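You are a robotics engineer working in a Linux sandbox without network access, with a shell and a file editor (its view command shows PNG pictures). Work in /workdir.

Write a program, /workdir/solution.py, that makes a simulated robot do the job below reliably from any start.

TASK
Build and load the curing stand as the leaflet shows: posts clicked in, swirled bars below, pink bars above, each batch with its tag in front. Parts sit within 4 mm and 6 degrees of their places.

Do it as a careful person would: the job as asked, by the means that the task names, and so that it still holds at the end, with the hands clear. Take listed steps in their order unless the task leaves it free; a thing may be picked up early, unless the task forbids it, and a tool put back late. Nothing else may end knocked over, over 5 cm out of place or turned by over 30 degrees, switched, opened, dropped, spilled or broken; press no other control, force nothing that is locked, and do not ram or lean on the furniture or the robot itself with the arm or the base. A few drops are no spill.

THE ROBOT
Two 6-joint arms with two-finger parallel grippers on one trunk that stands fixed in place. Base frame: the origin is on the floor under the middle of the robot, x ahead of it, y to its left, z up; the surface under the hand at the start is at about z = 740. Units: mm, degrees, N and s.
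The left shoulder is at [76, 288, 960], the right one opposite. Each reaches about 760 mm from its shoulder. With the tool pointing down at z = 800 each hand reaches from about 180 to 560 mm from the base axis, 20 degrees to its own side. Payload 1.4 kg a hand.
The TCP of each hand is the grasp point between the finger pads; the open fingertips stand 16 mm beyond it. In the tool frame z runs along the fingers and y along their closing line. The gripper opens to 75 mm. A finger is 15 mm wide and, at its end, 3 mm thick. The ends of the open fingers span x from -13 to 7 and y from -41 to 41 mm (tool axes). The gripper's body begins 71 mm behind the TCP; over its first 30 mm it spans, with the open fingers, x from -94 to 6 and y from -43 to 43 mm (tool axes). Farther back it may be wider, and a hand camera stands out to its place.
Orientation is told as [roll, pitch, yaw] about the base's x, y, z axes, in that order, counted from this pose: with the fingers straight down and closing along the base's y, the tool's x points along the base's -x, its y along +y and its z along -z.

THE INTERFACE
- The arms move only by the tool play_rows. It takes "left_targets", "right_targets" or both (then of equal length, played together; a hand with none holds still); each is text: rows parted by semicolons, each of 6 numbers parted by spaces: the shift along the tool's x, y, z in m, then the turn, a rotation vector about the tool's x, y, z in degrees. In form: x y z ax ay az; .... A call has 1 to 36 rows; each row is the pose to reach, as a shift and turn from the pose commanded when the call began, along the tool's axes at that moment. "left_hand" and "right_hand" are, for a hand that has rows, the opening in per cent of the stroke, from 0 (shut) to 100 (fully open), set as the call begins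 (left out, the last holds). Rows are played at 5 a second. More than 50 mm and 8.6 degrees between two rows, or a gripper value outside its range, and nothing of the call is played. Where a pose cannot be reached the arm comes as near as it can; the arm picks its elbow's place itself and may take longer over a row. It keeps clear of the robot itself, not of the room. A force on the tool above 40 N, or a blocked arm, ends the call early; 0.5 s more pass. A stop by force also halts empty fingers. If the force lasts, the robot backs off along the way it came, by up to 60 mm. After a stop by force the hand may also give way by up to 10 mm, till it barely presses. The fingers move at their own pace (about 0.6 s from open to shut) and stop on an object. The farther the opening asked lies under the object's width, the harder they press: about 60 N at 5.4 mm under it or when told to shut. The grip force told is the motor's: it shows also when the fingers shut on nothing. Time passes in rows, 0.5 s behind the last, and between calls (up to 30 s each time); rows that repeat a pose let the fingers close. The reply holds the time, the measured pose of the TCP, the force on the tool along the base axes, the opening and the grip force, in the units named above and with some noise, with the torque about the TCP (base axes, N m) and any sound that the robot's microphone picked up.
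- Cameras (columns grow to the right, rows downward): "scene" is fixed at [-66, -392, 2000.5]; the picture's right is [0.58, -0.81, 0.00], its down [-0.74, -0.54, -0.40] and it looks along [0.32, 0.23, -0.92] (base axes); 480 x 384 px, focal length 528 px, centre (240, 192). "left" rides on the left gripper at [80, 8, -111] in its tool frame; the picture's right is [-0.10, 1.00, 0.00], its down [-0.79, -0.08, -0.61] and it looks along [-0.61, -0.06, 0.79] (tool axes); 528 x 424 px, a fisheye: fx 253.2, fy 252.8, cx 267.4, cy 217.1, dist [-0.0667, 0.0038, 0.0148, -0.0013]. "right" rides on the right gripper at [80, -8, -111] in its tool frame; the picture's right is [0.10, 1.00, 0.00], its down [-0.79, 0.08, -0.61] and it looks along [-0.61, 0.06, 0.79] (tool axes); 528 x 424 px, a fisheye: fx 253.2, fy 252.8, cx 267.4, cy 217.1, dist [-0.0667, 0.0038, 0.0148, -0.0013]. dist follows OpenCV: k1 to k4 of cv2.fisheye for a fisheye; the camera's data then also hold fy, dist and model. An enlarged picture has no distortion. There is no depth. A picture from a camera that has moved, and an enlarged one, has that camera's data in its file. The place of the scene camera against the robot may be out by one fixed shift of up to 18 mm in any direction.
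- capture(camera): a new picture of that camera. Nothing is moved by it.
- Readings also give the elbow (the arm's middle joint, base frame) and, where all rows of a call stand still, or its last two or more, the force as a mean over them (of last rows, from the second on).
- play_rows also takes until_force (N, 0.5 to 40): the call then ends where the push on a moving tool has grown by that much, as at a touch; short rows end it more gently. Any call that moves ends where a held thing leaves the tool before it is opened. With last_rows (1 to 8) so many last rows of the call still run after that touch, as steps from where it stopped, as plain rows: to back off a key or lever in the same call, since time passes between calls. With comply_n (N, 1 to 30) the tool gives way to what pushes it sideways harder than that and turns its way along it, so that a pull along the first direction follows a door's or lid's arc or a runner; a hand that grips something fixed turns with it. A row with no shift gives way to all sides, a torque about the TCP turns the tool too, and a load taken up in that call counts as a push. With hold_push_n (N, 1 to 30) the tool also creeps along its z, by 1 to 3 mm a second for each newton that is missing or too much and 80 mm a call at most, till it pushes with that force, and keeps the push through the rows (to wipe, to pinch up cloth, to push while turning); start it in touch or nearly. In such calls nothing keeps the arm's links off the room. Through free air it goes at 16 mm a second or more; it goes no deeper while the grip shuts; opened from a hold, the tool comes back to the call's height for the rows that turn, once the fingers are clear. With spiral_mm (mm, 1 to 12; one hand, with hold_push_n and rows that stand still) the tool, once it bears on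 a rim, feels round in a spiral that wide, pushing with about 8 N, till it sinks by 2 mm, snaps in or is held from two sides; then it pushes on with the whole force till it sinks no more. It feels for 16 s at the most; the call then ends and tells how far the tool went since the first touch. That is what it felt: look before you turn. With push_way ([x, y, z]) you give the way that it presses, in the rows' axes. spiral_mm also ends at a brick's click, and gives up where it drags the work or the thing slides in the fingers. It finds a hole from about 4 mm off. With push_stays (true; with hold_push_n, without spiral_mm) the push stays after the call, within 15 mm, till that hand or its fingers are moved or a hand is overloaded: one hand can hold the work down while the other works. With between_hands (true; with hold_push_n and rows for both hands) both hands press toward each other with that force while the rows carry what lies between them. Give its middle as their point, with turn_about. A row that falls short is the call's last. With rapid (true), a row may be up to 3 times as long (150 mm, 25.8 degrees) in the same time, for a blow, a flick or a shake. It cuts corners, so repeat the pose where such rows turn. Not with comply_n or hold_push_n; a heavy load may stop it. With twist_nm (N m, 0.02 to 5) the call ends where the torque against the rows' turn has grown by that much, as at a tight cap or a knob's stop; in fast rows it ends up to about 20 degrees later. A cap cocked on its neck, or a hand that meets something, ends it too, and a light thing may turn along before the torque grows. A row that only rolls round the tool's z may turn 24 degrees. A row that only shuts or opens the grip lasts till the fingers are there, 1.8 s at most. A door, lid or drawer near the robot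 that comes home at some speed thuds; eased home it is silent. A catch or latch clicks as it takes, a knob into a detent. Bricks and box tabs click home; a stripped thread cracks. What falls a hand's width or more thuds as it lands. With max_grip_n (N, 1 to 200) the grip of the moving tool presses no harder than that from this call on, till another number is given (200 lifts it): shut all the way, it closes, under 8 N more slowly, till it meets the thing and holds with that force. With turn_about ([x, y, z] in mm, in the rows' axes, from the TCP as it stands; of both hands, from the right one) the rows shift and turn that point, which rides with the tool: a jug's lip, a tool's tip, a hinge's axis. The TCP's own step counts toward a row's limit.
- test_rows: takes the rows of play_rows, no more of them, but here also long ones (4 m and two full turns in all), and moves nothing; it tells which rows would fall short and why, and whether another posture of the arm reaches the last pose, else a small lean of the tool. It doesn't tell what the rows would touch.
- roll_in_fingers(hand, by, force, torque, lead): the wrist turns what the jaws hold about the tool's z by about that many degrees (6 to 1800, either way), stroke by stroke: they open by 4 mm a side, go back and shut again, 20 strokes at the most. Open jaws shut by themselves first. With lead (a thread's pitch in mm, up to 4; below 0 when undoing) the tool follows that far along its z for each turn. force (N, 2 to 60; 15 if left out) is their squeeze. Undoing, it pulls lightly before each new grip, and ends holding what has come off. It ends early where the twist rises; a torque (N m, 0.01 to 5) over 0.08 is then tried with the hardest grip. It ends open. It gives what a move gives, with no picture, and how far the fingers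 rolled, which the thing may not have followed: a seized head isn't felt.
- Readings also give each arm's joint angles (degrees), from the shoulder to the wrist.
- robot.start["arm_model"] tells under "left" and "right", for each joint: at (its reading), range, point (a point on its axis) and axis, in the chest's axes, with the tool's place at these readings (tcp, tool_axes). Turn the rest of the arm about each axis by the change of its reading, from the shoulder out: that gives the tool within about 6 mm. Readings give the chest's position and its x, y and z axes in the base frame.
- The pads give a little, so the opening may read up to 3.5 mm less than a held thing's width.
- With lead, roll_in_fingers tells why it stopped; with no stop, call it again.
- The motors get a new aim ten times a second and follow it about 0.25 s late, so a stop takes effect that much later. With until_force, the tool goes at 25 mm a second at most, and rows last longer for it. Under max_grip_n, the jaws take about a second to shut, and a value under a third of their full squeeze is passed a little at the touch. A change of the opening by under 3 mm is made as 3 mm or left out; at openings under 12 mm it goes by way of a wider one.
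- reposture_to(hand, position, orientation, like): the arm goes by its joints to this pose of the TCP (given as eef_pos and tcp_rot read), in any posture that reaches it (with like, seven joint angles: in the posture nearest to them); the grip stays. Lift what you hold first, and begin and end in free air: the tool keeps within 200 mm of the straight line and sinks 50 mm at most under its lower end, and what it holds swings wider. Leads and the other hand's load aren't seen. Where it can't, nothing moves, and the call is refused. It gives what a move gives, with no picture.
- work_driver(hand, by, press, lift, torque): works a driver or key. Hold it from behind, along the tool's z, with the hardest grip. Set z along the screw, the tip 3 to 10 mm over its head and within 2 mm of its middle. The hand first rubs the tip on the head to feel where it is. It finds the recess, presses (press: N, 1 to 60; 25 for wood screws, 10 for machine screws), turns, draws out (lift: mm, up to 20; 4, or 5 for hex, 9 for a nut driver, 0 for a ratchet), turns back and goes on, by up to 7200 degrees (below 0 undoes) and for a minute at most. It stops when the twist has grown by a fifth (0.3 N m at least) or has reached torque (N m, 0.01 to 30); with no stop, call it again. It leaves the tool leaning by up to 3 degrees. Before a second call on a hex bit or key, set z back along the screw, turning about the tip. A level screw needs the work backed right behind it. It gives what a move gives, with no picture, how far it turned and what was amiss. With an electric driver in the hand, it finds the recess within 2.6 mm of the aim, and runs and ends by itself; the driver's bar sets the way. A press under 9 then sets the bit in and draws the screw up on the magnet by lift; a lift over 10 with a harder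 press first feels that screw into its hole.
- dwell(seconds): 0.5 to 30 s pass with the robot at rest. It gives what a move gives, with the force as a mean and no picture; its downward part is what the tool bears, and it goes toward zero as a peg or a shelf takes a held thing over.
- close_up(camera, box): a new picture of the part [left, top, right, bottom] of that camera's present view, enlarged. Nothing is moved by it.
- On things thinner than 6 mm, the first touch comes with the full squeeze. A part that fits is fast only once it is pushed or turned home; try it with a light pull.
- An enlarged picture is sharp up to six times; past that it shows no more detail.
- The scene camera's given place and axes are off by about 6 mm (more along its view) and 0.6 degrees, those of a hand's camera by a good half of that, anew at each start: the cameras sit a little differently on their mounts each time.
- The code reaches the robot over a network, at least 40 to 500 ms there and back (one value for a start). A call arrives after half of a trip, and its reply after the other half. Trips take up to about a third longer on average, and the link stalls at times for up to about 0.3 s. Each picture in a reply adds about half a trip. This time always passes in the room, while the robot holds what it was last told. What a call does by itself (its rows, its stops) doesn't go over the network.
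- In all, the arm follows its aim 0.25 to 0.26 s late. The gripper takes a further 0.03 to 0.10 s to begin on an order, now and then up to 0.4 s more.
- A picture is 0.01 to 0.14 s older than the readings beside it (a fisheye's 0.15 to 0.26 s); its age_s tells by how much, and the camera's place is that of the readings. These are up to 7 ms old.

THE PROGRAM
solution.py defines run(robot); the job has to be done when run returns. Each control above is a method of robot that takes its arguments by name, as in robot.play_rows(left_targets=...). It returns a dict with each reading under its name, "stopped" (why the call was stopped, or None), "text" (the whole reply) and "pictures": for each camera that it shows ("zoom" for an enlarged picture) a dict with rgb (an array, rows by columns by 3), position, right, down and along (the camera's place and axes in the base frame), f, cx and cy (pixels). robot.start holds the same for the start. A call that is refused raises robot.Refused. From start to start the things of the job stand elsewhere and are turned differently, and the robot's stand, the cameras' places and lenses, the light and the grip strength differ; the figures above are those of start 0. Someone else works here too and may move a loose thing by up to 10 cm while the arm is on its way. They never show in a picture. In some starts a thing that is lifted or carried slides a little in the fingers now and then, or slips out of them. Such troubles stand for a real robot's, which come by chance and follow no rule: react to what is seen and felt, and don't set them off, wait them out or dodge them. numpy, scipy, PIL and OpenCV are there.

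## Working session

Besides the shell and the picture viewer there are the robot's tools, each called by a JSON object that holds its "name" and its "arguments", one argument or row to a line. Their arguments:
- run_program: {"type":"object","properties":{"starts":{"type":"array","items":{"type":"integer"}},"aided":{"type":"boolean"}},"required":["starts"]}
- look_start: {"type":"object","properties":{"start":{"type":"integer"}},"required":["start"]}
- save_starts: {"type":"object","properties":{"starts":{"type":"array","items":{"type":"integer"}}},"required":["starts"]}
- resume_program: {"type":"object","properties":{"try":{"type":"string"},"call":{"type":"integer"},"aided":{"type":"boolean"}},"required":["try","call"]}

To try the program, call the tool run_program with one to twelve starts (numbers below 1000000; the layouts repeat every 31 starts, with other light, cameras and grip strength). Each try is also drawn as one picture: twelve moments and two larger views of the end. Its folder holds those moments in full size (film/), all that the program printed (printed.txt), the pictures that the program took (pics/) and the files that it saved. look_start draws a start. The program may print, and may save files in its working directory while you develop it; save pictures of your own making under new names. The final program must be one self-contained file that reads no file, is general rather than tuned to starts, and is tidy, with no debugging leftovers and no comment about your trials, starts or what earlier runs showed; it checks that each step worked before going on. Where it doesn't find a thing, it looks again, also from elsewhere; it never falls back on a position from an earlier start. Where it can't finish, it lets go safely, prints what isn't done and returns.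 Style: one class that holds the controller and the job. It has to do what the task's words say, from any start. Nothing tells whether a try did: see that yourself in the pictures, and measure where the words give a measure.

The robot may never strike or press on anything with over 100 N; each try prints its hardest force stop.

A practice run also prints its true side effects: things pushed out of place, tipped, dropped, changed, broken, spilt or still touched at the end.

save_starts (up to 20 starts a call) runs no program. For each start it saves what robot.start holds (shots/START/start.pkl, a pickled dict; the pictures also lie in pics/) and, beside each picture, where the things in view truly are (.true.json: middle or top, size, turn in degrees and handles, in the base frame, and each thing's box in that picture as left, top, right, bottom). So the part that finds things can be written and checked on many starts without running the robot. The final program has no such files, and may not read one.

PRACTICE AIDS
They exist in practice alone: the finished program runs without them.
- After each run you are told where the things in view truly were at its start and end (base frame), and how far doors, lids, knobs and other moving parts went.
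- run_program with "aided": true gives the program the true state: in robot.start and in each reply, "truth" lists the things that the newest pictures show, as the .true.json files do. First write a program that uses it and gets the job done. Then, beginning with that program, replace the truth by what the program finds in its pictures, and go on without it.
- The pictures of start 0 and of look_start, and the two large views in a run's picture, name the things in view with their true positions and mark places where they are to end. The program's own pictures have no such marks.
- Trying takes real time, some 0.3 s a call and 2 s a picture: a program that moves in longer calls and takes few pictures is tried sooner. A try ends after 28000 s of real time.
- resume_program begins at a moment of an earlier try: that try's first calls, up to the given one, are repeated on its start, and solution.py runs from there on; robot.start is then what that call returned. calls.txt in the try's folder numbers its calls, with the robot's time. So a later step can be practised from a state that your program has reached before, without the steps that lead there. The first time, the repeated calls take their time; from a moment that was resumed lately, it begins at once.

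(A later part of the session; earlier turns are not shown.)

```bash
cd /workdir && cat parts/f_job.py
```

```text
    # ------------------------------------------------------------ planning a transfer

    def grasps(self, part, goal, awkward):
        """Ways to hold a part, the likeliest first; awkward ones (1 or 2) are off its middle, by the fingertips or steep.

        Each gives the hand, the part's turn at the pick and at the goal (it looks the same either way),
        the tool's pose in the part's frame, and how far the tool leans sideways at the pick."""
        def grasp(tilt, shift=(0, 0, 0), yaw=0):
            R = tool_turn(yaw, tilt)
            return pose(np.array([0, 0, part.style.height]) + shift - R @ PAD, R)

        def bearing(hand, T):
            return np.degrees(np.arctan2(*(T[:3, 3] - shoulder(hand))[1::-1])) - heading(T)

        hands = sorted(SIDE, key=lambda hand: -SIDE[hand] * (part.T[1, 3] + goal[1, 3]))
        if part.kind == 'post':
            swings = (0, 25, -25, 50, -50)
            return [(hand, bearing(hand, part.T) + a, bearing(hand, goal) + b, grasp(tilt), 0)
                    for tilt, hand, b, a in product((43, 50) if awkward else (15, 22, 29, 36), hands, swings, swings)]
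        if part.kind == 'green shelf':
            return [(hand, 0, 0, grasp(tilt, (0, 48 * SIDE[hand] if awkward else 0, 0)), 0)
                    for tilt, hand in product((10, 5, 15, 0, 20, -5), hands)]
        if part.style is FACE_STYLE:
            return [(hand, 0, 0, grasp(tilt, (0, -8, 0), yaw), -lean * np.sign(yaw)) for lean, tilt, yaw, hand in
                    product((9, 12, 15) if awkward else (0, 3, 6), (20, 30, 10, 0, 40, -10), (90, -90), hands)]
        if 'tag' in part.kind:
            return [(hand, 0, 0, grasp(tilt), lean) for lean, tilt, hand in
                    product((3, -3, 9, -9) if awkward else (0, 6, -6), (20, 25, 15, 30, 35, 40), hands)]
        shifts = ((0, 0, 9), (-20, 0, 9), (20, 0, 9)) if awkward else ((0, 0, 0),)
        leans = (17, -17, 21, -21) if awkward == 2 else (0, 7, -7, 14, -14)
        return [(hand, flip, 0, grasp(tilt, shift), lean) for lean, shift, tilt, hand, flip in
                product(leans, shifts, (10, 20, 0, 28, -10, 35), hands, (0, 180))]

    def suits(self, plan, spare):
        """Whether the arm reaches both ends of a plan, and the fingers fit there, with that much to spare."""
        hand, style = plan.hand, plan.part.style
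        pick, place = plan.part.T @ plan.taking, plan.base.T @ plan.seat @ plan.grasp
        entry = plan.base.T @ self.mouth(plan.part.kind, plan.seat) @ plan.grasp
        if not all(self.reaches(hand, tool, margin + spare) for tool, margin in (
                (pick, 2), (place, 4), (entry, 3), (raised(pick, style.clear), -1), (raised(entry, 15), 1))):
            return False
        itself, points = solids([(plan.part.T, BOXES[plan.part.kind])]), hand_points(plan.opening)
        return (all(gap(apply(raised(pick, z), points), itself) >= min(2.2 + spare / 3, 3.8, style.room) for z in (0, 10, 20))
                and all(self.clearance(hand, raised(T, z), hand_points(opening), plan.others) >= min(spare, style.room)
                        for T, opening in ((pick, plan.opening), (place, style.width + 8), (entry, style.width)) for z in (0, 15, 30)))

    def plan(self, parts, base, *seats):
        """A way to bring one of the parts to one of the seats on the base, with room to spare if there is any; else None."""
        demands = (8, 0), (5, 0), (2.5, 0), (4, 1), (2, 1), (2, 2), (0.5, 0), (0.5, 1), (0.5, 2)
        for (spare, awkward), part, seat in product(demands, parts, seats):
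            style, others = part.style, self.obstacles(part)
            for hand, turn, end_turn, grasp, lean in self.grasps(part, base.T @ seat, awkward):
                pad = apply(grasp, PAD)
                leaning = nudged(pose(pad), np.r_[0, 0, 0, lean * np.cross(grasp[:3, 1], [0, 0, 1])]) @ pose(-pad)
                plan = Bag(hand=hand, part=part, base=base, seat=seat @ pose(R=rz(end_turn)), turn=pose(R=rz(turn)), grasp=grasp,
                           taking=pose(R=rz(turn)) @ leaning @ grasp, spare=spare, others=others)
                ends = part.T @ plan.taking, base.T @ plan.seat @ grasp
                if any(joint_margin(joints(hand, T)) < -12 for T in ends):
                    continue
                for plan.opening in style.width + np.array([16, 13, 10, 8, 20]):
                    if self.suits(plan, spare):
                        if self.route(hand, *(raised(T, style.depth + 10) for T in ends), self.loaded_hand(part, inv(grasp)), others):
                            self.note('plan', part.kind, part.number, hand, 'turn', turn, end_turn, 'tilt', np.degrees(np.arcsin(grasp[:3, 2] @ np.cross(grasp[:3, 1], [0, 0, 1]))), 'lean', lean, 'at', pad, 'open', plan.opening, 'spare', spare)
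                            return plan
                        break
        return None

    # ------------------------------------------------------------ taking and setting parts

    def follow(self, view, part):
        """Refits a part that stands where it was last seen; False if it is not there."""
        if part.number < len(self.marks):
            return view.support.get(part.kind, 0) > 0.7
        fits = []
        for wide in (1, 3):
            T, support = self.fit([view], part, part.T, part.style.spread * wide)
            self.note('follow', part.kind, part.number, offset(part.T, T), support)
            fits.append((support - 0.02 * (wide - 1), T))
            if support > 0.8:
                break
        support, T = max(fits, key=lambda fit: fit[0])
        if support > PROOF[part.kind]:
            self.set_at(part, part.base, T)
        return support > PROOF[part.kind]

    def approach(self, plan):
        """Looks at the part from just above it; False if the plan no longer suits what is seen."""
        hand, part, style = plan.hand, plan.part, plan.part.style
        self.travel(hand, raised(part.T @ plan.taking, style.clear), plan.opening)
        view = self.look(hand)
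        if not self.follow(view, part):
            raise Trouble('the %s is not where it was' % part.kind, part)
        for other in self.parts:
            if other is not part and other.T is not None and other.base is self.table and np.linalg.norm(offset(other.T, part.T)[:3]) < 90:
                self.follow(view, other)
        plan.others = self.obstacles(part)
        return np.linalg.norm(offset(view.tool, raised(part.T @ plan.taking, style.clear))[:3]) < 12 and self.suits(plan, 0.6 * min(plan.spare, 5))

    def check_grip(self, view, part):
        """Refits the held part: as a rule it has hardly moved; else it has slid down, or else it has turned."""
        play, start, best = part.style.play, view.tool @ part.grip, 0.5
        wide = np.maximum(3 * play, (4, 0, 0, 0, 6, 0))
        for slide, spread, enough in ((0, play, 1), (6, play, 0.88), (12, play, 0.88), (0, wide, 0.6), (10, wide, 0.6)):
            if best < enough:
                T, support = self.fit([view], part, raised(start, -slide), spread, apply(view.tool, PAD))
                if support > best + 0.07:
                    self.note('grip', part.kind, offset(start, T), support)
                    part.grip, best = inv(view.tool) @ T, support

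    def sight(self, view, part, base):
        """Measures the held part and its base in one view; gives the base's pose as the tool's readings would have it."""
        view.tool = self.true_pose(part.hand)
        self.check_grip(view, part)
        under = base.T if base is self.table else self.fit([view], base, base.T, (1.5, 1.5, 2, 0.3, 0.3, 0.3))[0]
        if part.style.narrow:
            close, play = self.enlarged(view, self.foot(part)), part.style.play.clip(0, (0.3, 0.3, 0.3, 0.3, 1, 0.3))
            T = self.fit([close], part, view.tool @ part.grip, play, apply(view.tool, PAD))[0]
            if base is not self.table:
                under = self.fit([close], base, under, (0.3, 0.3, 0.03, 0.01, 0.01, 0.02))[0]
            self.note('close', offset(view.tool @ part.grip, T), offset(base.T, under)[:3])
            self.zoomed(close, part, T, base, under)
            part.grip = inv(view.tool) @ T
        return under

    def zoomed(self, *a):
        pass

    def foot(self, part):
        return apply(self.true_pose(part.hand) @ part.grip, (0, 0, -part.style.foot))

    def take(self, plan):
        hand, part, style, aside = plan.hand, plan.part, plan.part.style, np.zeros(3)

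        def pick(height=0.0):
            return raised(part.T @ plan.taking, height)

        for _ in range(3):
            self.trim(hand, pose(aside) @ pick(style.clear), 1.5 * GRASP_SLACK)
            self.glide(hand, [pose(aside) @ pick()], 15)
            miss, across = offset(pick(), self.true_pose(hand)), unit(pick()[:3, 1] * [1, 1, 0])
            if miss[2] < 9:
                break
            self.note('BLOCKED', miss)
            aside = across * np.clip((aside - 0.6 * miss[:3]) @ across, -3, 3)
            self.glide(hand, [pose(aside) @ pick(style.clear)], 15)
        else:
            raise Trouble('the fingers do not pass the %s' % part.kind, part)
        self.trim(hand, pick(), GRASP_SLACK, pulses=5)
        self.note('at grasp', offset(pick(), self.true_pose(hand)))
        step = offset(inv(plan.taking) @ plan.turn, inv(self.true_pose(hand)) @ part.T @ plan.turn) * [1, 0, 1, 0, 1, 0]
        self.set_fingers(hand, 0, style.force)
        self.note('closed', self.opening(hand), self.reply[hand + '_grip_force'])
        if not 0.5 * style.width < self.opening(hand) < style.width + 2:
            self.set_fingers(hand, plan.opening)
            self.glide(hand, [pick(style.clear)], 15)
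            raise Trouble('the fingers missed the %s' % part.kind, part)
        plan.source, from_table = pick(), part.base is self.table
        part.hand, part.grip, part.base, part.done = hand, nudged(inv(plan.grasp), step), None, False
        if part.kind == 'swirled bar':
            view = self.look(hand)
            if from_table:
                self.find_foot(view, part)
            self.learn_stripes(view, part)
        self.glide(hand, [raised(plan.source, style.depth + 10)], 8)

    def hover(self, part, mouth):
        """The tool's pose from which the shoulder alone would swing the held part down to a pose."""
        return self.swung(part.hand, mouth @ inv(part.grip), HOVER)

    @staticmethod
    def mouth(kind, seat):
        """Where a part enters its seat; a post leans, so that the hole's rim guides the edge of its peg."""
        style = STYLES[kind]
        if kind == 'post':
            return seat @ pose((-POST_SHORT, 0, 0), ry(POST_LEAN)) @ pose((0, 0, style.foot))
        return pose((BAR_AHEAD * ('bar' in kind), 0, style.depth)) @ seat

    def line_up(self, part, base, mouth, slack):
        """Steers the held part, by sight, over the mouth of its seat."""
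        hand = part.hand
        for k in range(6):
            view = self.look(hand)
            if base is not self.table and view.support.get(base.kind, 0) < 0.5:
                raise Trouble('the %s is not where it was' % base.kind, base)
            hover = self.hover(part, self.sight(view, part, base) @ mouth)
            tip = apply(part.grip, (0, 0, -part.style.foot))
            miss = self.misses(hand, self.read_pose(hand, hover), tip, True)[0]
            self.note('miss', miss)
            if k and (np.abs(miss) < 1.3 * slack).all():
                return
            if np.linalg.norm(miss * [1, 1, 0.5, 2, 2, 2]) > 12:
                self.travel(hand, raised(hover, 6))
            else:
                self.trim(hand, hover, slack, tip, True)

    def miss(self, part, T):
        """How far the held part is from a pose by the readings."""
        return offset(T, self.true_pose(part.hand) @ part.grip)

    def land(self, part, base, mouth):
        """Swings the lined-up part down and says whether it has entered.

        Resting on the rim it is at a known height, which shows how far its distance from the camera was misjudged."""
        hand, before = part.hand, np.inf
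        for _ in range(3):
            self.swing(hand, min(-7 - self.miss(part, base.T @ mouth)[2], -5))
            view = self.capture(hand)
            under = self.sight(view, part, base)
            miss = self.miss(part, under @ mouth)
            flex = miss[2] - self.miss(part, base.T @ mouth)[2]
            self.note('in', self.miss(part, base.T @ mouth), 'seen', miss, self.reply[hand + '_wrist_force'])
            if miss[2] < -3:
                return np.abs(miss[3:5]).max() < 5 and np.abs(miss[:2]).max() < (3 if part.style.narrow else 6)
            if flex > (0.8 if part.style.narrow else 1.6) or before - 0.7 < miss[2] < 1:
                ray = self.foot(part) - (view.tool @ view.mount)[:3, 3]
                if part.style.narrow and miss[2] < 7:
                    part.grip = inv(view.tool) @ pose(-ray * miss[2] / ray[2]) @ view.tool @ part.grip
                break
            before = miss[2]
        return False

    def feel_in(self, post, place):
        """Lands the leaning post, slides it on till its peg catches in the hole and rights it; says whether it has sunk in."""
        hand = post.hand
        for _ in range(3):
            height = self.foot(post)[2] - place[2, 3]
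            if height < 0.3:
                break
            self.swing(hand, -4 - height)
        q, start, ahead = self.angles(hand), self.foot(post), place[:3, 0]
        way = unit(ahead @ self.misses(hand, self.reading(hand), apply(post.grip, (0, 0, -PEG_DOWN)), False)[1][:3, 3:5])
        leads = [friction(q) * np.r_[0, 1, 0, way + 1.2 * rock * way[::-1] * [1, -1], 0] for rock in (0, 1, 1, -1, -1, 0)]
        for force in (1.0, 1.5, 2.0, 2.5, 3.0):
            self.play(hand, [self.aim_for(hand, q, lead, force * ahead - [0, 0, 3]) for lead in leads])
            self.note('slid', force, apply(inv(place), start), (self.foot(post) - start) @ place[:3, :3])
            if (self.foot(post) - start) @ ahead > 2.5:
                break
        upright = pose(self.foot(post) + [0, 0, PEG_DOWN - 3], place[:3, :3])
        self.glide(hand, [upright @ inv(post.grip)], 2.5, push=0.5 * ahead - [0, 0, 5])
        miss = self.miss(post, self.sight(self.capture(hand), post, self.bottom) @ inv(self.bottom.T) @ place)
        self.note('in', self.miss(post, place), 'seen', miss, self.reply[hand + '_wrist_force'])
        return miss[2] < PEG_DOWN - 4 and np.linalg.norm(miss[:2]) < 5

    def click_home(self, post, place):
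        """Presses a post that stands in its hole, ever harder, till it clicks."""
        hand = post.hand
        self.glide(hand, [place @ inv(post.grip)], 6)
        self.note('down', self.miss(post, place), self.reply[hand + '_wrist_force'])
        q, force = self.angles(hand), 0
        for more in (10, 17, 21, 25, 29, 33):
            pressed = self.press(hand, q, np.r_[np.linspace(force, more, 4)[1:], more, more])
            force, clicked = more, 'snap' in self.reply['text']
            self.note('press', force, self.miss(post, place), self.reply[hand + '_wrist_force'], clicked)
            if clicked or not pressed:
                break
        if pressed:
            self.press(hand, self.angles(hand), np.linspace(force, 0, 6)[1:])
        return clicked

    def put(self, part, base, seat):
        """Lands the held part lightly on its seat, time and again and ever farther from the middle, until it goes in."""
        hand, style, mouth = part.hand, part.style, self.mouth(part.kind, seat)
        self.travel(hand, raised(self.hover(part, base.T @ mouth), 6))
        for aside in SEARCH * style.stride:
            self.line_up(part, base, pose((*aside, 0)) @ mouth, style.slack)
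            if part.kind == 'post':
                if self.feel_in(part, base.T @ seat) and self.click_home(part, base.T @ seat):
                    return
            elif self.land(part, base, mouth) and self.lower(part, base, seat):
                return
            height = self.miss(part, base.T @ mouth)[2]
            if height < -4 or part.kind == 'post':
                self.glide(hand, [raised(self.true_pose(hand), HOVER + 4 - height)], 10)
            else:
                self.swing(hand, max(HOVER + 2 - height, 5))
        raise Trouble('the %s does not go in' % part.kind)

    def stand(self, tag, seat):
        """Sets a tag on the table: it settles in the barely open fingers, which then shut once more to set it plumb."""
        hand = tag.hand
        self.travel(hand, raised(self.table.T @ seat, 16) @ inv(tag.grip))
        for height in (8, 1.5):
            self.look(hand)
            self.trim(hand, raised(self.table.T @ seat, height) @ inv(tag.grip), np.array([4, 4, 1.5, 0.7, 0.7, 3]), pulses=6)
        self.note('stand', self.miss(tag, self.table.T @ seat), self.reply[hand + '_wrist_force'])
        for opening in (CAGE, 0, CAGE):
            self.set_fingers(hand, opening)
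            self.play(hand, [self.aim[hand]] * 4)
            self.note('cage', self.opening(hand), self.miss(tag, self.table.T @ seat))

    def lower(self, part, base, seat):
        """Lowers a part that has entered its seat and says whether it has reached the bottom."""
        hand = part.hand
        for beyond in (2, 7):
            self.glide(hand, [raised(base.T @ seat, -beyond) @ inv(part.grip)], 6)
            self.note('down', self.miss(part, base.T @ seat), self.reply[hand + '_wrist_force'])
            if self.miss(part, base.T @ seat)[2] < 1.5:
                break
        miss = self.miss(part, self.sight(self.capture(hand), part, base) @ seat)
        self.note('seen', miss)
        return self.sits(part.kind, miss)

    @staticmethod
    def sits(kind, miss):
        """Whether a part that misses its seat by so much is down in it at every corner."""
        rise = miss[2] + np.radians(np.abs(miss[3:5])) @ BOXES[kind][:, 1, 1::-1].max(0)
        return -3.5 < miss[2] and rise < 3.5 and np.linalg.norm(miss[:2]) < 4 and np.abs(miss[3:]).max() < 5

    def let_go(self, part, base, seat):
        """Opens the fingers, draws back and sees whether the part sits in its place."""
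        hand, style = part.hand, part.style
        if base is self.table:
            T = inv(base.T) @ self.true_pose(hand) @ part.grip
            seat = pose((*T[:2, 3], seat[2, 3]), rz(heading(T)))
        part.hand = part.stripes = None
        self.set_in(part, base, seat)
        self.set_fingers(hand, style.width + (16 if base is self.table else 9))
        if part is self.green:
            self.doubt(part, 5 * LYING, afresh=True)
        self.doubt(self.bottom, LYING)
        self.glide(hand, [raised(self.true_pose(hand), style.clear)], 12)
        view = self.look(hand)
        if part.kind != 'post':
            self.check_seat(view, part)
        part.done = base is not self.table

    def check_seat(self, view, part):
        """Raises Trouble unless the part is seen in its seat; another pose has to fit clearly better to be believed."""
        fits = [self.fit([view], part, part.T, spread) for spread in ((1, 1, 0.5, 0.5, 1, 1), (2, 2, 4, 4, 4, 3))]
        T, support = max(fits, key=lambda fit: fit[1] + 0.2 * self.sits(part.kind, offset(part.T, fit[0])))
        self.note('result', part.kind, offset(part.T, T), support)
        if support < PROOF[part.kind] - 0.1:
            raise Trouble('the %s is not seen in its place' % part.kind, part)
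        if not self.sits(part.kind, offset(part.T, T)):
            self.set_at(part, part.base, T)
            raise Trouble('the %s sits badly' % part.kind)

    def transfer(self, planner):
        """Carries out what the planner proposes, asking it anew where a close look shows things otherwise."""
        if not self.held(self.task.hand):
            for k in range(5):
                plan = planner()
                if plan is None:
                    raise Trouble('no arm reaches')
                self.task = plan
                if k == 0:
                    self.checkpoint(plan.part.kind.replace(' ', '_'))
                if self.approach(plan):
                    break
            self.take(plan)
        part, base, seat = self.task.part, self.task.base, self.task.seat
        if base is self.table:
            self.stand(part, seat)
        else:
            self.put(part, base, seat)
        self.let_go(part, base, seat)

    # ------------------------------------------------------------ the leaflet's steps

    def next_bar(self, shelf, kind):
        """Fills the pockets from the far end; a pocket beyond the first arm's reach is served by way of a nearer one."""
        seats, bars = [pose((0, y, POCKET_FLOOR + BAR[2])) for y in POCKETS], self.of_kind(kind)
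        loose = sorted((bar for bar in bars if not bar.done), key=lambda bar: (bar.base is not shelf, bar.T[0, 3]))
        filled = {np.abs(POCKETS - bar.seat[1, 3]).argmin(): bar for bar in bars if bar.done}
        side = 1 if kind == BATCH['left'] else -1
        empty = sorted((k for k in range(6) if k not in filled), key=lambda k: side * k)
        passing = [bar for k, bar in filled.items() if side * k > side * empty[0]]
        plan = self.plan(passing + loose, shelf, seats[empty[0]])
        for k in empty[1:]:
            plan = plan or self.plan(loose, shelf, seats[k])
        return plan

    def next_post(self):
        posts = self.of_kind('post')
        x, y = HOLES[sum(post.done for post in posts)]
        loose = sorted((post for post in posts if not post.done), key=lambda post: (post.base is self.rack, -y * post.T[1, 3]))
        return self.plan(loose, self.bottom, pose((x, y, SHELF_TOP)))

    def aside(self, tag):
        """A plan to stand a tag on the table: where the swirled bars were, or else beyond the pink ones."""
        def spots(xs, ys, yaws):
            return [pose((x, self.bottom.T[1, 3] + y, TABLE + TAG[2]), rz(yaw)) for y, x, yaw in product(ys, xs, yaws)]

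        obstacles, room = self.obstacles(tag), lattice((-25, -35, 0), (25, 35, 30), 10)
        beyond = sorted(spots(range(300, 440, 20), range(-380, -345, 5), (-90,)), key=lambda T: -gap(apply(T, room), obstacles, 40.0))
        return self.plan([tag], self.table, *(inv(self.table.T) @ T for T in spots((280,), (245,), (0,)) + beyond[:3]))

    def fill(self, kind, planner, finished=lambda part: part.done):
        troubles = 0
        while not all(finished(part) for part in self.parts if part.kind == kind):
            try:
                self.transfer(planner)
            except Trouble as trouble:
                self.note('TROUBLE', trouble)
                self.checkpoint('trouble')
                troubles += 1
                if troubles > 5:
                    raise
                self.recover(trouble.missing)

    def recover(self, missing):
        """Draws the working hand up, and looks for what has gone missing."""
        hand = self.task.hand
        self.glide(hand, [raised(self.true_pose(hand), np.clip(900 - self.true_pose(hand)[2, 3], 20, 50))], 12)
        if missing is None:
            self.look(hand)
        elif missing.number < len(self.marks):
            self.refind_mark(missing, hand)
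        else:
            self.refind_part(missing, hand)

    def give_up(self):
        """Sets what is held down where it came from, and takes the hands away."""
        hand, part = self.task.hand, self.held(self.task.hand)
        if part:
            with suppress(Trouble):
                self.travel(hand, raised(self.task.source, part.style.depth + 10))
                self.glide(hand, [self.task.source], 8)
            part.hand = None
            self.set_fingers(hand, part.style.width + 12)
            self.glide(hand, [raised(self.true_pose(hand), part.style.clear)], 12)
        self.rest()

    def rest(self):
        for hand in SIDE:
            self.travel(hand, REST[hand])

    def checkpoint(self, name):
        pass

    def build(self):
        bottom, green, slot = self.bottom, self.green, pose((SLOT_X, 0, SLOT_FLOOR + TAG[2]))
        swirl_tag, rose_tag = self.of_kind('swirl tag'), self.of_kind('rose tag')
        self.fill('swirled bar', lambda: self.next_bar(bottom, 'swirled bar'))
        self.fill('swirl tag', lambda: self.plan(swirl_tag, bottom, slot))
        # The built stand bars the way to the rack, so the rose tag waits on the table for its turn.
        rose_tag[0].style = FACE_STYLE
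        self.fill('rose tag', lambda: self.aside(rose_tag[0]), lambda tag: tag.base is self.table)
        rose_tag[0].style = TAG_STYLE
        self.fill('post', self.next_post)
        self.fill('green shelf', lambda: self.plan([green], bottom, pose((0, 0, SHELF_TOP + POST_BODY))))
        self.fill('pink bar', lambda: self.next_bar(green, 'pink bar'))
        self.fill('rose tag', lambda: self.plan(rose_tag, green, slot))
        self.rest()

    def work(self):
        try:
            self.survey()
            self.build()
        except (Trouble, self.robot.Refused) as trouble:
            self.note('GIVEUP', trouble)
            undone = Counter(PARTS) - Counter(part.kind for part in self.parts if part.done)
            print('Stopped because %s. Not in place: %s.' % (trouble, ', '.join('%s (%d)' % item for item in undone.items()) or 'nothing'))
            with suppress(Trouble, self.robot.Refused):
                self.give_up()
        else:
            print('The stand is built and loaded.')


def run(robot):
    Job(robot).work()
```

```bash
cd /workdir && cat parts/a_geometry.py parts/b_models.py
```

```text
"""Builds and loads the soap curing stand in the leaflet's order.

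The hand cameras fit outline models of the parts.  A Kalman filter learns from these fits how far
each arm truly is from its readings, and every part is steered to its seat by sight.
Units are mm, degrees and N; poses are 4 x 4 matrices in the base frame.
"""
import re
from collections import Counter
from contextlib import suppress
from functools import lru_cache
from itertools import islice, product
from types import SimpleNamespace as Bag

import cv2
import numpy as np
from scipy.spatial.transform import Rotation

TABLE = 740.0
SIDE = {'left': 1, 'right': -1}
DOWN = np.diag([-1.0, 1.0, -1.0])
JOINT_LOW, JOINT_HIGH = np.array([-120, -60, 21, -86, -84, -115]), np.array([120, 110, 165, 86, 84, 115])


# ---------------------------------------------------------------- poses and arm geometry

def rx(a):
    c, s = np.cos(np.radians(a)), np.sin(np.radians(a))
    return np.array([[1, 0, 0], [0, c, -s], [0, s, c]])


def ry(a):
    c, s = np.cos(np.radians(a)), np.sin(np.radians(a))
    return np.array([[c, 0, s], [0, 1, 0], [-s, 0, c]])


def rz(a):
    c, s = np.cos(np.radians(a)), np.sin(np.radians(a))
    return np.array([[c, -s, 0], [s, c, 0], [0, 0, 1]])


def pose(p=(0, 0, 0), R=np.eye(3)):
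    T = np.eye(4)
    T[:3, :3], T[:3, 3] = R, p
    return T


def inv(T):
    return pose(-T[:3, :3].T @ T[:3, 3], T[:3, :3].T)


def apply(T, points):
    return np.asarray(points, float) @ T[:3, :3].T + T[:3, 3]


def nudged(T, step):
    """T shifted, and turned about its own origin, by a step given in the outer frame's axes."""
    return pose(T[:3, 3] + step[:3], Rotation.from_rotvec(step[3:], degrees=True).as_matrix() @ T[:3, :3])


def offset(A, B):
    """The step that nudges A to B."""
    return np.r_[B[:3, 3] - A[:3, 3], Rotation.from_matrix(B[:3, :3] @ A[:3, :3].T).as_rotvec(degrees=True)]


def riding(arm):
    """The matrix that turns a body's step into the step of a point at arm from its origin."""
    rows = np.eye(6)
    rows[:3, 3:] = np.radians(np.cross(arm, np.eye(3)))
    return rows


def raised(T, height):
    return pose((0, 0, height)) @ T


def heading(T):
    return np.degrees(np.arctan2(T[1, 0], T[0, 0]))


def unit(v):
    return v / (np.linalg.norm(v, axis=-1, keepdims=True) + 1e-12)


def tool_turn(yaw=0.0, tilt=0.0):
    """Fingers down, then swung ahead by tilt about their closing line, then turned by yaw."""
    return rz(yaw) @ ry(-tilt) @ DOWN


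def shoulder(hand):
    return np.array([60.0, 300.0 * SIDE[hand], 960.0])


def chain(hand, q):
    """The tool's pose and the Jacobian (mm and degrees per degree) at the six joint angles q."""
    A = rz(q[0])
    B = A @ ry(q[1])
    C = B @ ry(q[2] - 90)
    D = C @ ry(q[3] - 90)
    R = D @ rx(q[4]) @ rz(q[5]) @ DOWN
    links = [shoulder(hand), A @ [20, 0, 0], B @ [0, 0, 264], C @ [245, 0, 60], D @ [0, 0, -74], np.zeros(3)]
    points = np.cumsum(links, 0)
    tcp = points[-1] + R @ [44, 0, 166.3]
    axes = np.array([A[:, 2], A[:, 1], A[:, 1], A[:, 1], D[:, 0], -R[:, 2]])
    return pose(tcp, R), np.c_[np.radians(np.cross(axes, tcp - points)), axes].T


def joints(hand, T, least_bend=0.0):
    """The joint angles that bring the tool to T, or as near as an arm with that bend at the elbow comes."""
    R = T[:3, :3]
    wrist = T[:3, 3] - R @ [44, 0, 166.3] - shoulder(hand)
    swing = np.degrees(np.arctan2(wrist[1], wrist[0]))
    M = rz(-swing) @ R @ DOWN
    pitch = np.degrees(np.arctan2(M[0, 2], M[2, 2]))
    v = rz(-swing) @ wrist + ry(pitch) @ [0, 0, 74] - [20, 0, 0]
    upper, fore = 264.0, np.hypot(245, 60)
    bend = np.arccos(np.clip((v[0] ** 2 + v[2] ** 2 - upper ** 2 - fore ** 2) / (2 * upper * fore), -1, 1))
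    bend = max(bend, np.radians(least_bend))
    lift = np.degrees(np.arctan2(v[0], v[2]) - np.arctan2(fore * np.sin(bend), upper + fore * np.cos(bend)))
    elbow = np.degrees(bend + np.arctan2(60, 245))
    return np.array([swing, lift, elbow, pitch + 180 - lift - elbow,
                     np.degrees(np.arcsin(-M[1, 2])), np.degrees(np.arctan2(M[1, 0], M[1, 1]))])


def friction(q):
    """Degrees by which each joint trails its command; the shoulder's share grows with its load."""
    reach = 20 + 264 * np.sin(np.radians(q[1])) + 252 * np.sin(np.radians(q[1] + q[2] - 14))
    return np.array([0.45, 0.25 + 0.0026 * reach, 0.9, 0.78, 0.68, 0.68])


def joint_margin(q):
    """Degrees left to the nearest end of a joint's useful range; a nearly straight elbow counts threefold."""
    return min(((q - JOINT_LOW) / [1, 1, 3, 1, 1, 1]).min(), (JOINT_HIGH - q).min())


# ---------------------------------------------------------------- shapes of the parts

# Colour weights under which an outline is a step down from inside to outside; ANY takes every step.
WOOD, DARK_WOOD, PINK = (1.2, 0.3, -1.0), (1.0, -0.9, -0.6), (1.0, -2.0, 1.0)
BRIGHT, DARK, ANY = (0.4, 0.4, 0.2), (-0.4, -0.4, -0.2), (0.0, 0.0, 0.0)

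# A shelf's origin is under the middle of its frame; y runs along it and the tag holder is at -x.
SHELF_TOP, POCKET_FLOOR = 17.0, 8.0
POCKETS = 48.0 * (np.arange(6) - 2.5)
HOLES = [(44.0 * i, 156.0 * j) for i in (1, -1) for j in (1, -1)]
SLOT_X, SLOT_FLOOR = -65.5, 5.0
# Bars, tags and the rack have their origin in the middle; half sizes:
BAR, TAG, RACK = np.array([41.5, 14.0, 30.0]), np.array([1.5, 25.0, 18.0]), np.array([20.0, 170.0, 9.0])
RACK_POSTS, RACK_TAGS = (-75.0, -25.0, 25.0, 75.0), (-135.0, 135.0)
# A post's origin is the middle of its lower shoulder.
POST_RADIUS, POST_BODY, PEG_RADIUS, TIP_RADIUS, PEG_UP, PEG_DOWN = 8.0, 86.0, 4.0, 3.4, 23.5, 11.0


def inside(points, T, boxes, grow=0.0):
    """Which points lie in one of the boxes of a body at T."""
    local = apply(inv(T), points)[:, None]
    return ((local > boxes[:, 0] - grow) & (local < boxes[:, 1] + grow)).all(2).any(1)


def solids(bodies):
    """The boxes of bodies, each given as (pose, boxes), by their middles, axes and half sizes."""
    rows = [(apply(T, (low + high) / 2), T[:3, :3], (high - low) / 2) for T, boxes in bodies for low, high in boxes]
    return tuple(map(np.array, zip(*rows)))


def gap(points, obstacles, enough=20.0):
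    """How far the points stay from the solids; below zero inside one."""
    middles, axes, halves = obstacles
    span = np.einsum('nij,nj->ni', np.abs(axes), halves) + enough
    near = ((middles + span > points.min(0)) & (middles - span < points.max(0))).all(1)
    if not near.any():
        return enough
    points = points[points[:, 2] < (middles + span)[near, 2].max()]
    beyond = np.abs((points - middles[near, None]) @ axes[near]) - halves[near, None]
    return np.maximum(np.maximum(beyond[..., 0], beyond[..., 1]), beyond[..., 2]).min(initial=enough)


def lattice(low, high, step):
    axes = [np.linspace(a, b, int(np.ceil((b - a) / step)) + 1) for a, b in zip(low, high)]
    return np.stack(np.meshgrid(*axes, indexing='ij'), -1).reshape(-1, 3)


def skin(low, high, step):
    points = lattice(low, high, step)
    return points[(np.isclose(points, low) | np.isclose(points, high)).any(1)]


def line(a, b, outward, colour, step=4.0):
    """Outline samples, a row each: point, tangent, outward direction, colour weights."""
    a, b = np.array(a, float), np.array(b, float)
    n = max(1, round(np.linalg.norm(b - a) / step))
    points = a + ((np.arange(n) + 0.5) / n)[:, None] * (b - a)
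    return np.c_[points, np.tile(np.r_[unit(b - a), outward, colour], (n, 1))]


def arc(centre, radius, angles, sense, colour):
    out = np.c_[np.cos(np.radians(angles)), np.sin(np.radians(angles)), 0 * angles]
    return np.c_[centre + radius * out, np.cross([0, 0, 1], out), sense * out, np.tile(colour, (len(out), 1))]


def shelf_outline(green):
    top, rows = SHELF_TOP, []
    for s in (-1, 1):
        rows += [line((57, 2 * s, top), (57, 168 * s, top), (1, 0, 0), WOOD),
                 line((-57, 36 * s, top), (-57, 168 * s, top), (-1, 0, 0), WOOD),
                 line((-72, 33 * s, top), (-59, 33 * s, top), (0, s, 0), WOOD),
                 line((-74, 0, top), (-74, 31 * s, top), (-1, 0, 0), WOOD),
                 line((SLOT_X + 2.15 * s, -24, top), (SLOT_X + 2.15 * s, 24, top), (-s, 0, 0), WOOD)]
        for a, b in ((-54, -34), (34, 54)) if green else ((-54, 54),):
            rows.append(line((a, 170 * s, top), (b, 170 * s, top), (0, s, 0), WOOD))
        if not green:
            rows.append(line((-41, 136 * s, top), (41, 136 * s, top), (0, -s, 0), WOOD))
        for y in POCKETS:
            rows.append(line((44 * s, y - 13, top), (44 * s, y + 13, top), (-s, 0, 0), WOOD))
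            rows += [line((23 * s + 6 * t, y - 10, 8), (23 * s + 6 * t, y + 10, 8), (t, 0, 0), WOOD) for t in (-1, 1)]
        for k, (a, b) in product(range(-2, 3), ((-41, -33), (-12, 12), (33, 41))):
            rows.append(line((a, 48 * k + 8 * s, 16.7), (b, 48 * k + 8 * s, 16.7), (0, s, 0), WOOD))
    rows += [arc((x, y, top), 4.8 if green else 4.4, np.arange(0.0, 360, 20), -1, WOOD) for x, y in HOLES]
    return np.vstack(rows)


def box_outline(half, eye, colour, crease, step, inset):
    """The edges of a box that show from eye, inset for their rounding; a crease steps down from the top to the side."""
    rows = []
    for along, si, sj in product(range(3), (-1, 1), (-1, 1)):
        i, j = [k for k in range(3) if k != along]
        ni, nj, t = si * np.eye(3)[i], sj * np.eye(3)[j], np.eye(3)[along]
        middle = (ni + nj) * (half - inset)
        facing = unit(eye - middle) @ np.c_[ni, nj]
        spacing = step / max(np.linalg.norm(np.cross(t, unit(eye - middle))), 0.15)
        ends = middle - t * max(half[along] - 2, 0.5), middle + t * max(half[along] - 2, 0.5)
        if facing.min() < 0 < facing.max():
            rows.append(line(*ends, ni + nj, colour, spacing))
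        elif facing.min() > 0.1 and crease is not None and j == 2:
            rows.append(line(*ends, ni - nj, crease, spacing))
    return np.vstack(rows)


def post_outline(eye):
    """Both shoulders, the sides, the flat end of the lower peg and the round end of the upper one."""
    toward, ball = np.degrees(np.arctan2(eye[1], eye[0])), np.array([0, 0, POST_BODY + PEG_UP - TIP_RADIUS])
    rows = [arc((0, 0, z), radius, toward + np.arange(-60.0, 61, 10), 1, ANY) for z, radius in ((0, POST_RADIUS), (-PEG_DOWN, PEG_RADIUS))]
    for s in (-1, 1):
        rows.append(arc((0, 0, POST_BODY), POST_RADIUS, toward + s * np.arange(130.0, 149, 3), 1, DARK))
        for radius, a, b in ((POST_RADIUS, 2, POST_BODY - 2), (PEG_RADIUS, -PEG_DOWN, -PEG_DOWN + 5), (TIP_RADIUS, POST_BODY + 6, ball[2])):
            out = rz(toward + s * np.degrees(np.arccos(min(1.0, radius / np.hypot(*eye[:2])))))[:, 0]
            rows.append(line(radius * out + [0, 0, a], radius * out + [0, 0, b], out, ANY, 2.5))
    facing = rz(toward) @ ry(np.degrees(np.arccos(unit(eye - ball)[2])))
    return np.vstack(rows + [placed(pose(ball, facing), arc(0, TIP_RADIUS, np.arange(120.0, 241, 7.5), 1, DARK))])


def finger_outline(opening):
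    rows, y = [], opening / 2
    for s in (-1, 1):
        rows += [line((6.0, s * (y + 2.45), 12), (6.3, s * (y + 6.5), -12), (0, s, 0), DARK, 1.5),
                 line((7.0, s * (y + 9.5), -22), (7.0, s * (y + 17.9), -42), (0, s, 0), DARK, 2),
                 line((-14.6, s * y, 6), (-30.4, s * y, -18), (0, -s, 0), DARK, 1.5),
                 line((4.4, s * (y + 0.7), 16), (4.4, s * (y + 2.0), 16), (0, 0, 1), DARK, 0.25)]
    return np.vstack(rows)


def hand_boxes(opening):
    """The gripper and its camera as boxes (low corner, high corner) in the tool frame."""
    steps = ((16, 0, -16, 4.5), (0, -16, -28, 7), (-16, -38, -45, 16), (-38, -50, -65, 22), (-50, -70, -94, 22))
    boxes = [((back, min(s * opening / 2, s * (opening / 2 + thick)), rear),
              (7, max(s * opening / 2, s * (opening / 2 + thick)), front))
             for front, rear, back, thick in steps for s in (-1, 1)]
    return np.array(boxes + [((-94, -45, -220), (7, 45, -60))], float)


@lru_cache(maxsize=64)
def hand_points(opening):
    """Points on the skin of the gripper, its camera and the wrist, in the tool frame."""
    points = [skin((-94, -45, -100), (7, 45, -66), 15), skin((-80, -36, -230), (-8, 36, -110), 40),
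              skin((66, -24, -130), (98, 24, -101), 13), skin((10, -15, -140), (60, 15, -110), 15)]
    for z, s in product((16, 8, 0, -10, -20, -30, -40, -50, -58), (-1, 1)):
        back = np.interp(-z, (-16, 38, 53, 58), (-9, -45, -70, -94))
        thick = np.interp(-z, (-16, 14, 50), (2.5, 6.8, 24.5))
        points += [lattice((back, s * y, z), (4.5 if z > 12 else 7, s * y, z), 10) for y in (opening / 2, opening / 2 + thick)]
    return np.vstack(points)


PAD = np.array([-5.0, 0.0, 6.0])        # the middle of the finger pads in the tool frame
# The trunk and the shoulders, which the arms keep out of by their readings.
ROBOT = solids([(np.eye(4), np.array([((-300, -440, 0), (165, 440, 857)), ((-50, 230, 856), (126, 370, 1060)),
                                      ((-50, -370, 856), (126, -230, 1060))], float))])
SHELF_BOXES = np.array(
    [((50.5 * s - 6.5, -136, 0), (50.5 * s + 6.5, 136, 17)) for s in (-1, 1)]
    + [((-57, 153 * s - 17, 0), (57, 153 * s + 17, 17)) for s in (-1, 1)]
    + [((23 * s - 6, -136, 0), (23 * s + 6, 136, 8)) for s in (-1, 1)]
    + [((-44, 48 * k - 8, 8), (44, 48 * k + 8, 16.7)) for k in range(-2, 3)] + [((-74, -33, 0), (-57, 33, 17))], float)
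SHELF_OUTLINE = {'bottom shelf': shelf_outline(False), 'green shelf': shelf_outline(True)}
BOXES = {'bottom shelf': SHELF_BOXES, 'green shelf': SHELF_BOXES, 'rack': np.array([(-RACK, RACK)]),
         'swirled bar': np.array([(-BAR, BAR)]), 'pink bar': np.array([(-BAR, BAR)]),
         'swirl tag': np.array([(-TAG, TAG)]), 'rose tag': np.array([(-TAG, TAG)]),
         'post': np.array([((-7, -7, 0), (7, 7, POST_BODY)), ((-3, -3, -PEG_DOWN), (3, 3, POST_BODY + PEG_UP))], float)}


def outline(kind, eye):
    """The outline samples of a part as seen from eye, both in the part's own frame."""
    if kind in SHELF_OUTLINE:
        return SHELF_OUTLINE[kind]
    if kind == 'post':
        return post_outline(eye)
    return box_outline(BOXES[kind][0, 1], eye, *{
        'rack': (DARK_WOOD, None, 4, 0.15), 'pink bar': (PINK, BRIGHT, 3, 0.25), 'swirled bar': (ANY, ANY, 3, 0.3),
        'rose tag': (PINK, None, 2, 0.15), 'swirl tag': (ANY, None, 2, 0.15)}[kind])


def crosses(points, eye, boxes, grow, start=0.0):
    """Which sight lines from the points to the eye run through a box, from start mm along them on."""
    way = eye - points
    length = np.linalg.norm(way, axis=1)
    way = way / length[:, None]
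    way[np.abs(way) < 1e-9] = 1e-9
    hit = np.zeros(len(points), bool)
    for low, high in boxes:
        a, b = (low - grow - points) / way, (high + grow - points) / way
        enter, leave = np.minimum(a, b).max(1), np.maximum(a, b).min(1)
        hit |= (enter < leave) & (leave > start) & (enter < length)
    return hit


# ---------------------------------------------------------------- pictures

def project(lens, X):
    """Pixels of points given in the camera's frame."""
    x, y, z = X[..., 0], X[..., 1], X[..., 2]
    if lens.get('model') == 'fisheye':
        radius = np.hypot(x, y) + 1e-9
        angle = np.arctan2(radius, z)
        scale = angle * np.polyval(np.r_[lens['dist'][::-1], 1.0], angle ** 2) / radius
    else:
        scale = 1 / np.maximum(z, 1e-3)
    return np.stack([lens['cx'] + lens['f'] * x * scale, lens['cy'] + lens.get('fy', lens['f']) * y * scale], -1) - 0.5


def sample(image, pixels):
    pixels = np.clip(pixels, -1, 2000).astype(np.float32)
    return cv2.remap(image, pixels[..., 0], pixels[..., 1], cv2.INTER_LINEAR, borderMode=cv2.BORDER_REPLICATE)


def pixels_of(view, points):
    return project(view.lens, apply(inv(view.tool @ view.mount), points))


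def in_picture(view, points):
    X = apply(inv(view.tool @ view.mount), points)
    uv = project(view.lens, X)
    height, width = view.image.shape[:2]
    return (uv > 3).all(1) & (uv < [width - 4, height - 4]).all(1) & (unit(X)[:, 2] > np.cos(np.radians(61)))


def edge_steps(view, rows, reach):
    """Scans across each outline sample (base frame), reach pixels either way at every half pixel.

    Returns the colour steps met, and how each sample's place on its scan changes with its place in space."""
    X = rows[:, :3]
    uv = pixels_of(view, X)
    slope = np.stack([pixels_of(view, X + d) - uv for d in 0.01 * np.eye(3)], 1) / 0.01
    tangent = unit(np.einsum('nk,nkp->np', rows[:, 3:6], slope))
    normal = np.c_[-tangent[:, 1], tangent[:, 0]]
    normal *= np.where(np.einsum('nk,nkp,np->n', rows[:, 6:9], slope, normal) < 0, -1, 1)[:, None]
    across = uv[:, None] + np.arange(-reach - 1, reach + 1.01, 0.5)[None, :, None] * normal[:, None]
    profile = sum(sample(view.image, across + k * tangent[:, None]) for k in (-1, 0, 1)) / 3
    drop, colour = profile[:, :-2] - profile[:, 2:], rows[:, 9:12]
    any_step = np.sqrt((drop ** 2).mean(2) + 1.5 * (drop[..., 0] - drop[..., 2]) ** 2)
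    steps = np.where(colour.any(1)[:, None], np.einsum('nsc,nc->ns', drop, colour), any_step)
    return steps, np.einsum('nkp,np->nk', slope, normal)


def peaks(steps):
    inner = steps[:, 1:-1]
    return np.where((inner >= steps[:, :-2]) & (inner >= steps[:, 2:]), np.maximum(inner, 0), 0)


def nearest_edges(steps):
    """How many pixels each sample lies outside its edge, and a weight for that finding."""
    peak, n = peaks(steps), np.arange(len(steps))
    reach = (peak.shape[1] - 1) / 4
    s = np.linspace(-reach, reach, peak.shape[1])
    best = np.argmax(np.sqrt(peak) * np.exp(-0.4 * (s / reach) ** 2), 1)
    before, here, after = (steps[n, best + k] for k in range(3))
    error = -s[best] - 0.5 * np.clip(0.5 * (before - after) / np.minimum(before - 2 * here + after, -1e-6), -1, 1)
    return error, np.clip((peak[n, best] - 3) / 6, 0, 1) / (1 + (3 * error / reach) ** 2)


def consensus(steps, J, cov):
    """The change, of those that cov allows, which lays most samples on edges; J gives pixels per change."""
    steps, J = steps[::len(J) // 300 + 1], J[::len(J) // 300 + 1]
    peak = peaks(steps)
    peak = np.pad(peak / (peak + 10), ((0, 0), (8, 8))).astype(np.float32)
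    chance, root, n = np.random.default_rng(0), np.linalg.cholesky(cov), np.arange(len(J))
    best = np.zeros((1, len(cov)))
    for scale, blur, count in ((1.5, 5, 1500), (0.5, 4, 60), (0.25, 3, 40), (0.1, 2, 30), (0.04, 1.5, 20)):
        s = np.arange(-12, 13)
        merit = np.max([np.roll(peak, k, 1) * w for k, w in zip(s, np.exp(-0.5 * (s / blur) ** 2))], 0)
        trials = np.r_[best, best.repeat(count, 0) + scale * chance.standard_normal((count * len(best), len(cov)))]
        place = np.clip(np.round(2 * trials @ (J @ root).T).astype(int) + peak.shape[1] // 2, 0, peak.shape[1] - 1)
        score = merit[n, place].mean(1) - 0.002 * (trials ** 2).sum(1)
        best = trials[np.argsort(-score)[:16]]
    return root @ best[0]


def improvement(steps, J, prior, so_far):
    """One robust Gauss-Newton step, and the covariance that it leaves."""
    error, weight = nearest_edges(steps)
    cov = np.linalg.inv(prior + J.T @ (J * weight[:, None]))
    return -cov @ (prior @ so_far + J.T @ (weight * error)), cov


def borne_out(steps):
    """How well each sample has an edge within about a pixel, from 0 to 1."""
    peak = peaks(steps)
    s = (np.arange(peak.shape[1]) - peak.shape[1] // 2) / 2
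    return (np.clip((peak - 3) / 6, 0, 1) * np.clip(2 - np.abs(s), 0, 1)).max(1)


def lever(points, origin, gradient):
    """The gradient with respect to a step (shift and turn) of the body that carries the points."""
    return np.c_[gradient, np.radians(np.cross(points - origin, gradient))]


def placed(T, rows):
    R = T[:3, :3].T
    return np.c_[apply(T, rows[:, :3]), rows[:, 3:6] @ R, rows[:, 6:9] @ R, rows[:, 9:]]


def softened(rgb):
    return cv2.GaussianBlur(rgb.astype(np.float32), (0, 0), 0.6)


def white_balance(rgb):
    """The gains under which the grey of table and floor reads 128."""
    dots = softened(rgb)[::4, ::4].reshape(-1, 3)
    dots = dots[(dots.mean(1) > 75) & (dots.max(1) < 250)]
    grey = np.median(dots, 0)
    for _ in range(3):
        tint = np.ptp(np.log(np.maximum(dots, 1) / grey), axis=1)
        grey = np.median(dots[tint < np.median(tint)], 0)
    return (128 / grey).astype(np.float32)


def unlike_table(colours):
    """From 0 for the table's plain grey to 1 for what is coloured, dark or white."""
    light = colours.mean(-1)
    return np.clip(np.max([np.ptp(colours, axis=-1) / (0.12 * light.clip(20)) - 0.5, (85 - light) / 20, (light - 185) / 20], 0), 0, 1)


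def soap_kind(colours):
    """Which soap has a top face of these colours, if any."""
    if len(colours) < 20:
        return None
    if (colours @ PINK > 0.07 * colours.mean(1)).mean() > 0.7:
        return 'pink bar'
    if (colours @ [1, 0, -1] > 20).mean() > 0.35 and colours.mean(1).std() > 18:
        return 'swirled bar'
    return None
```

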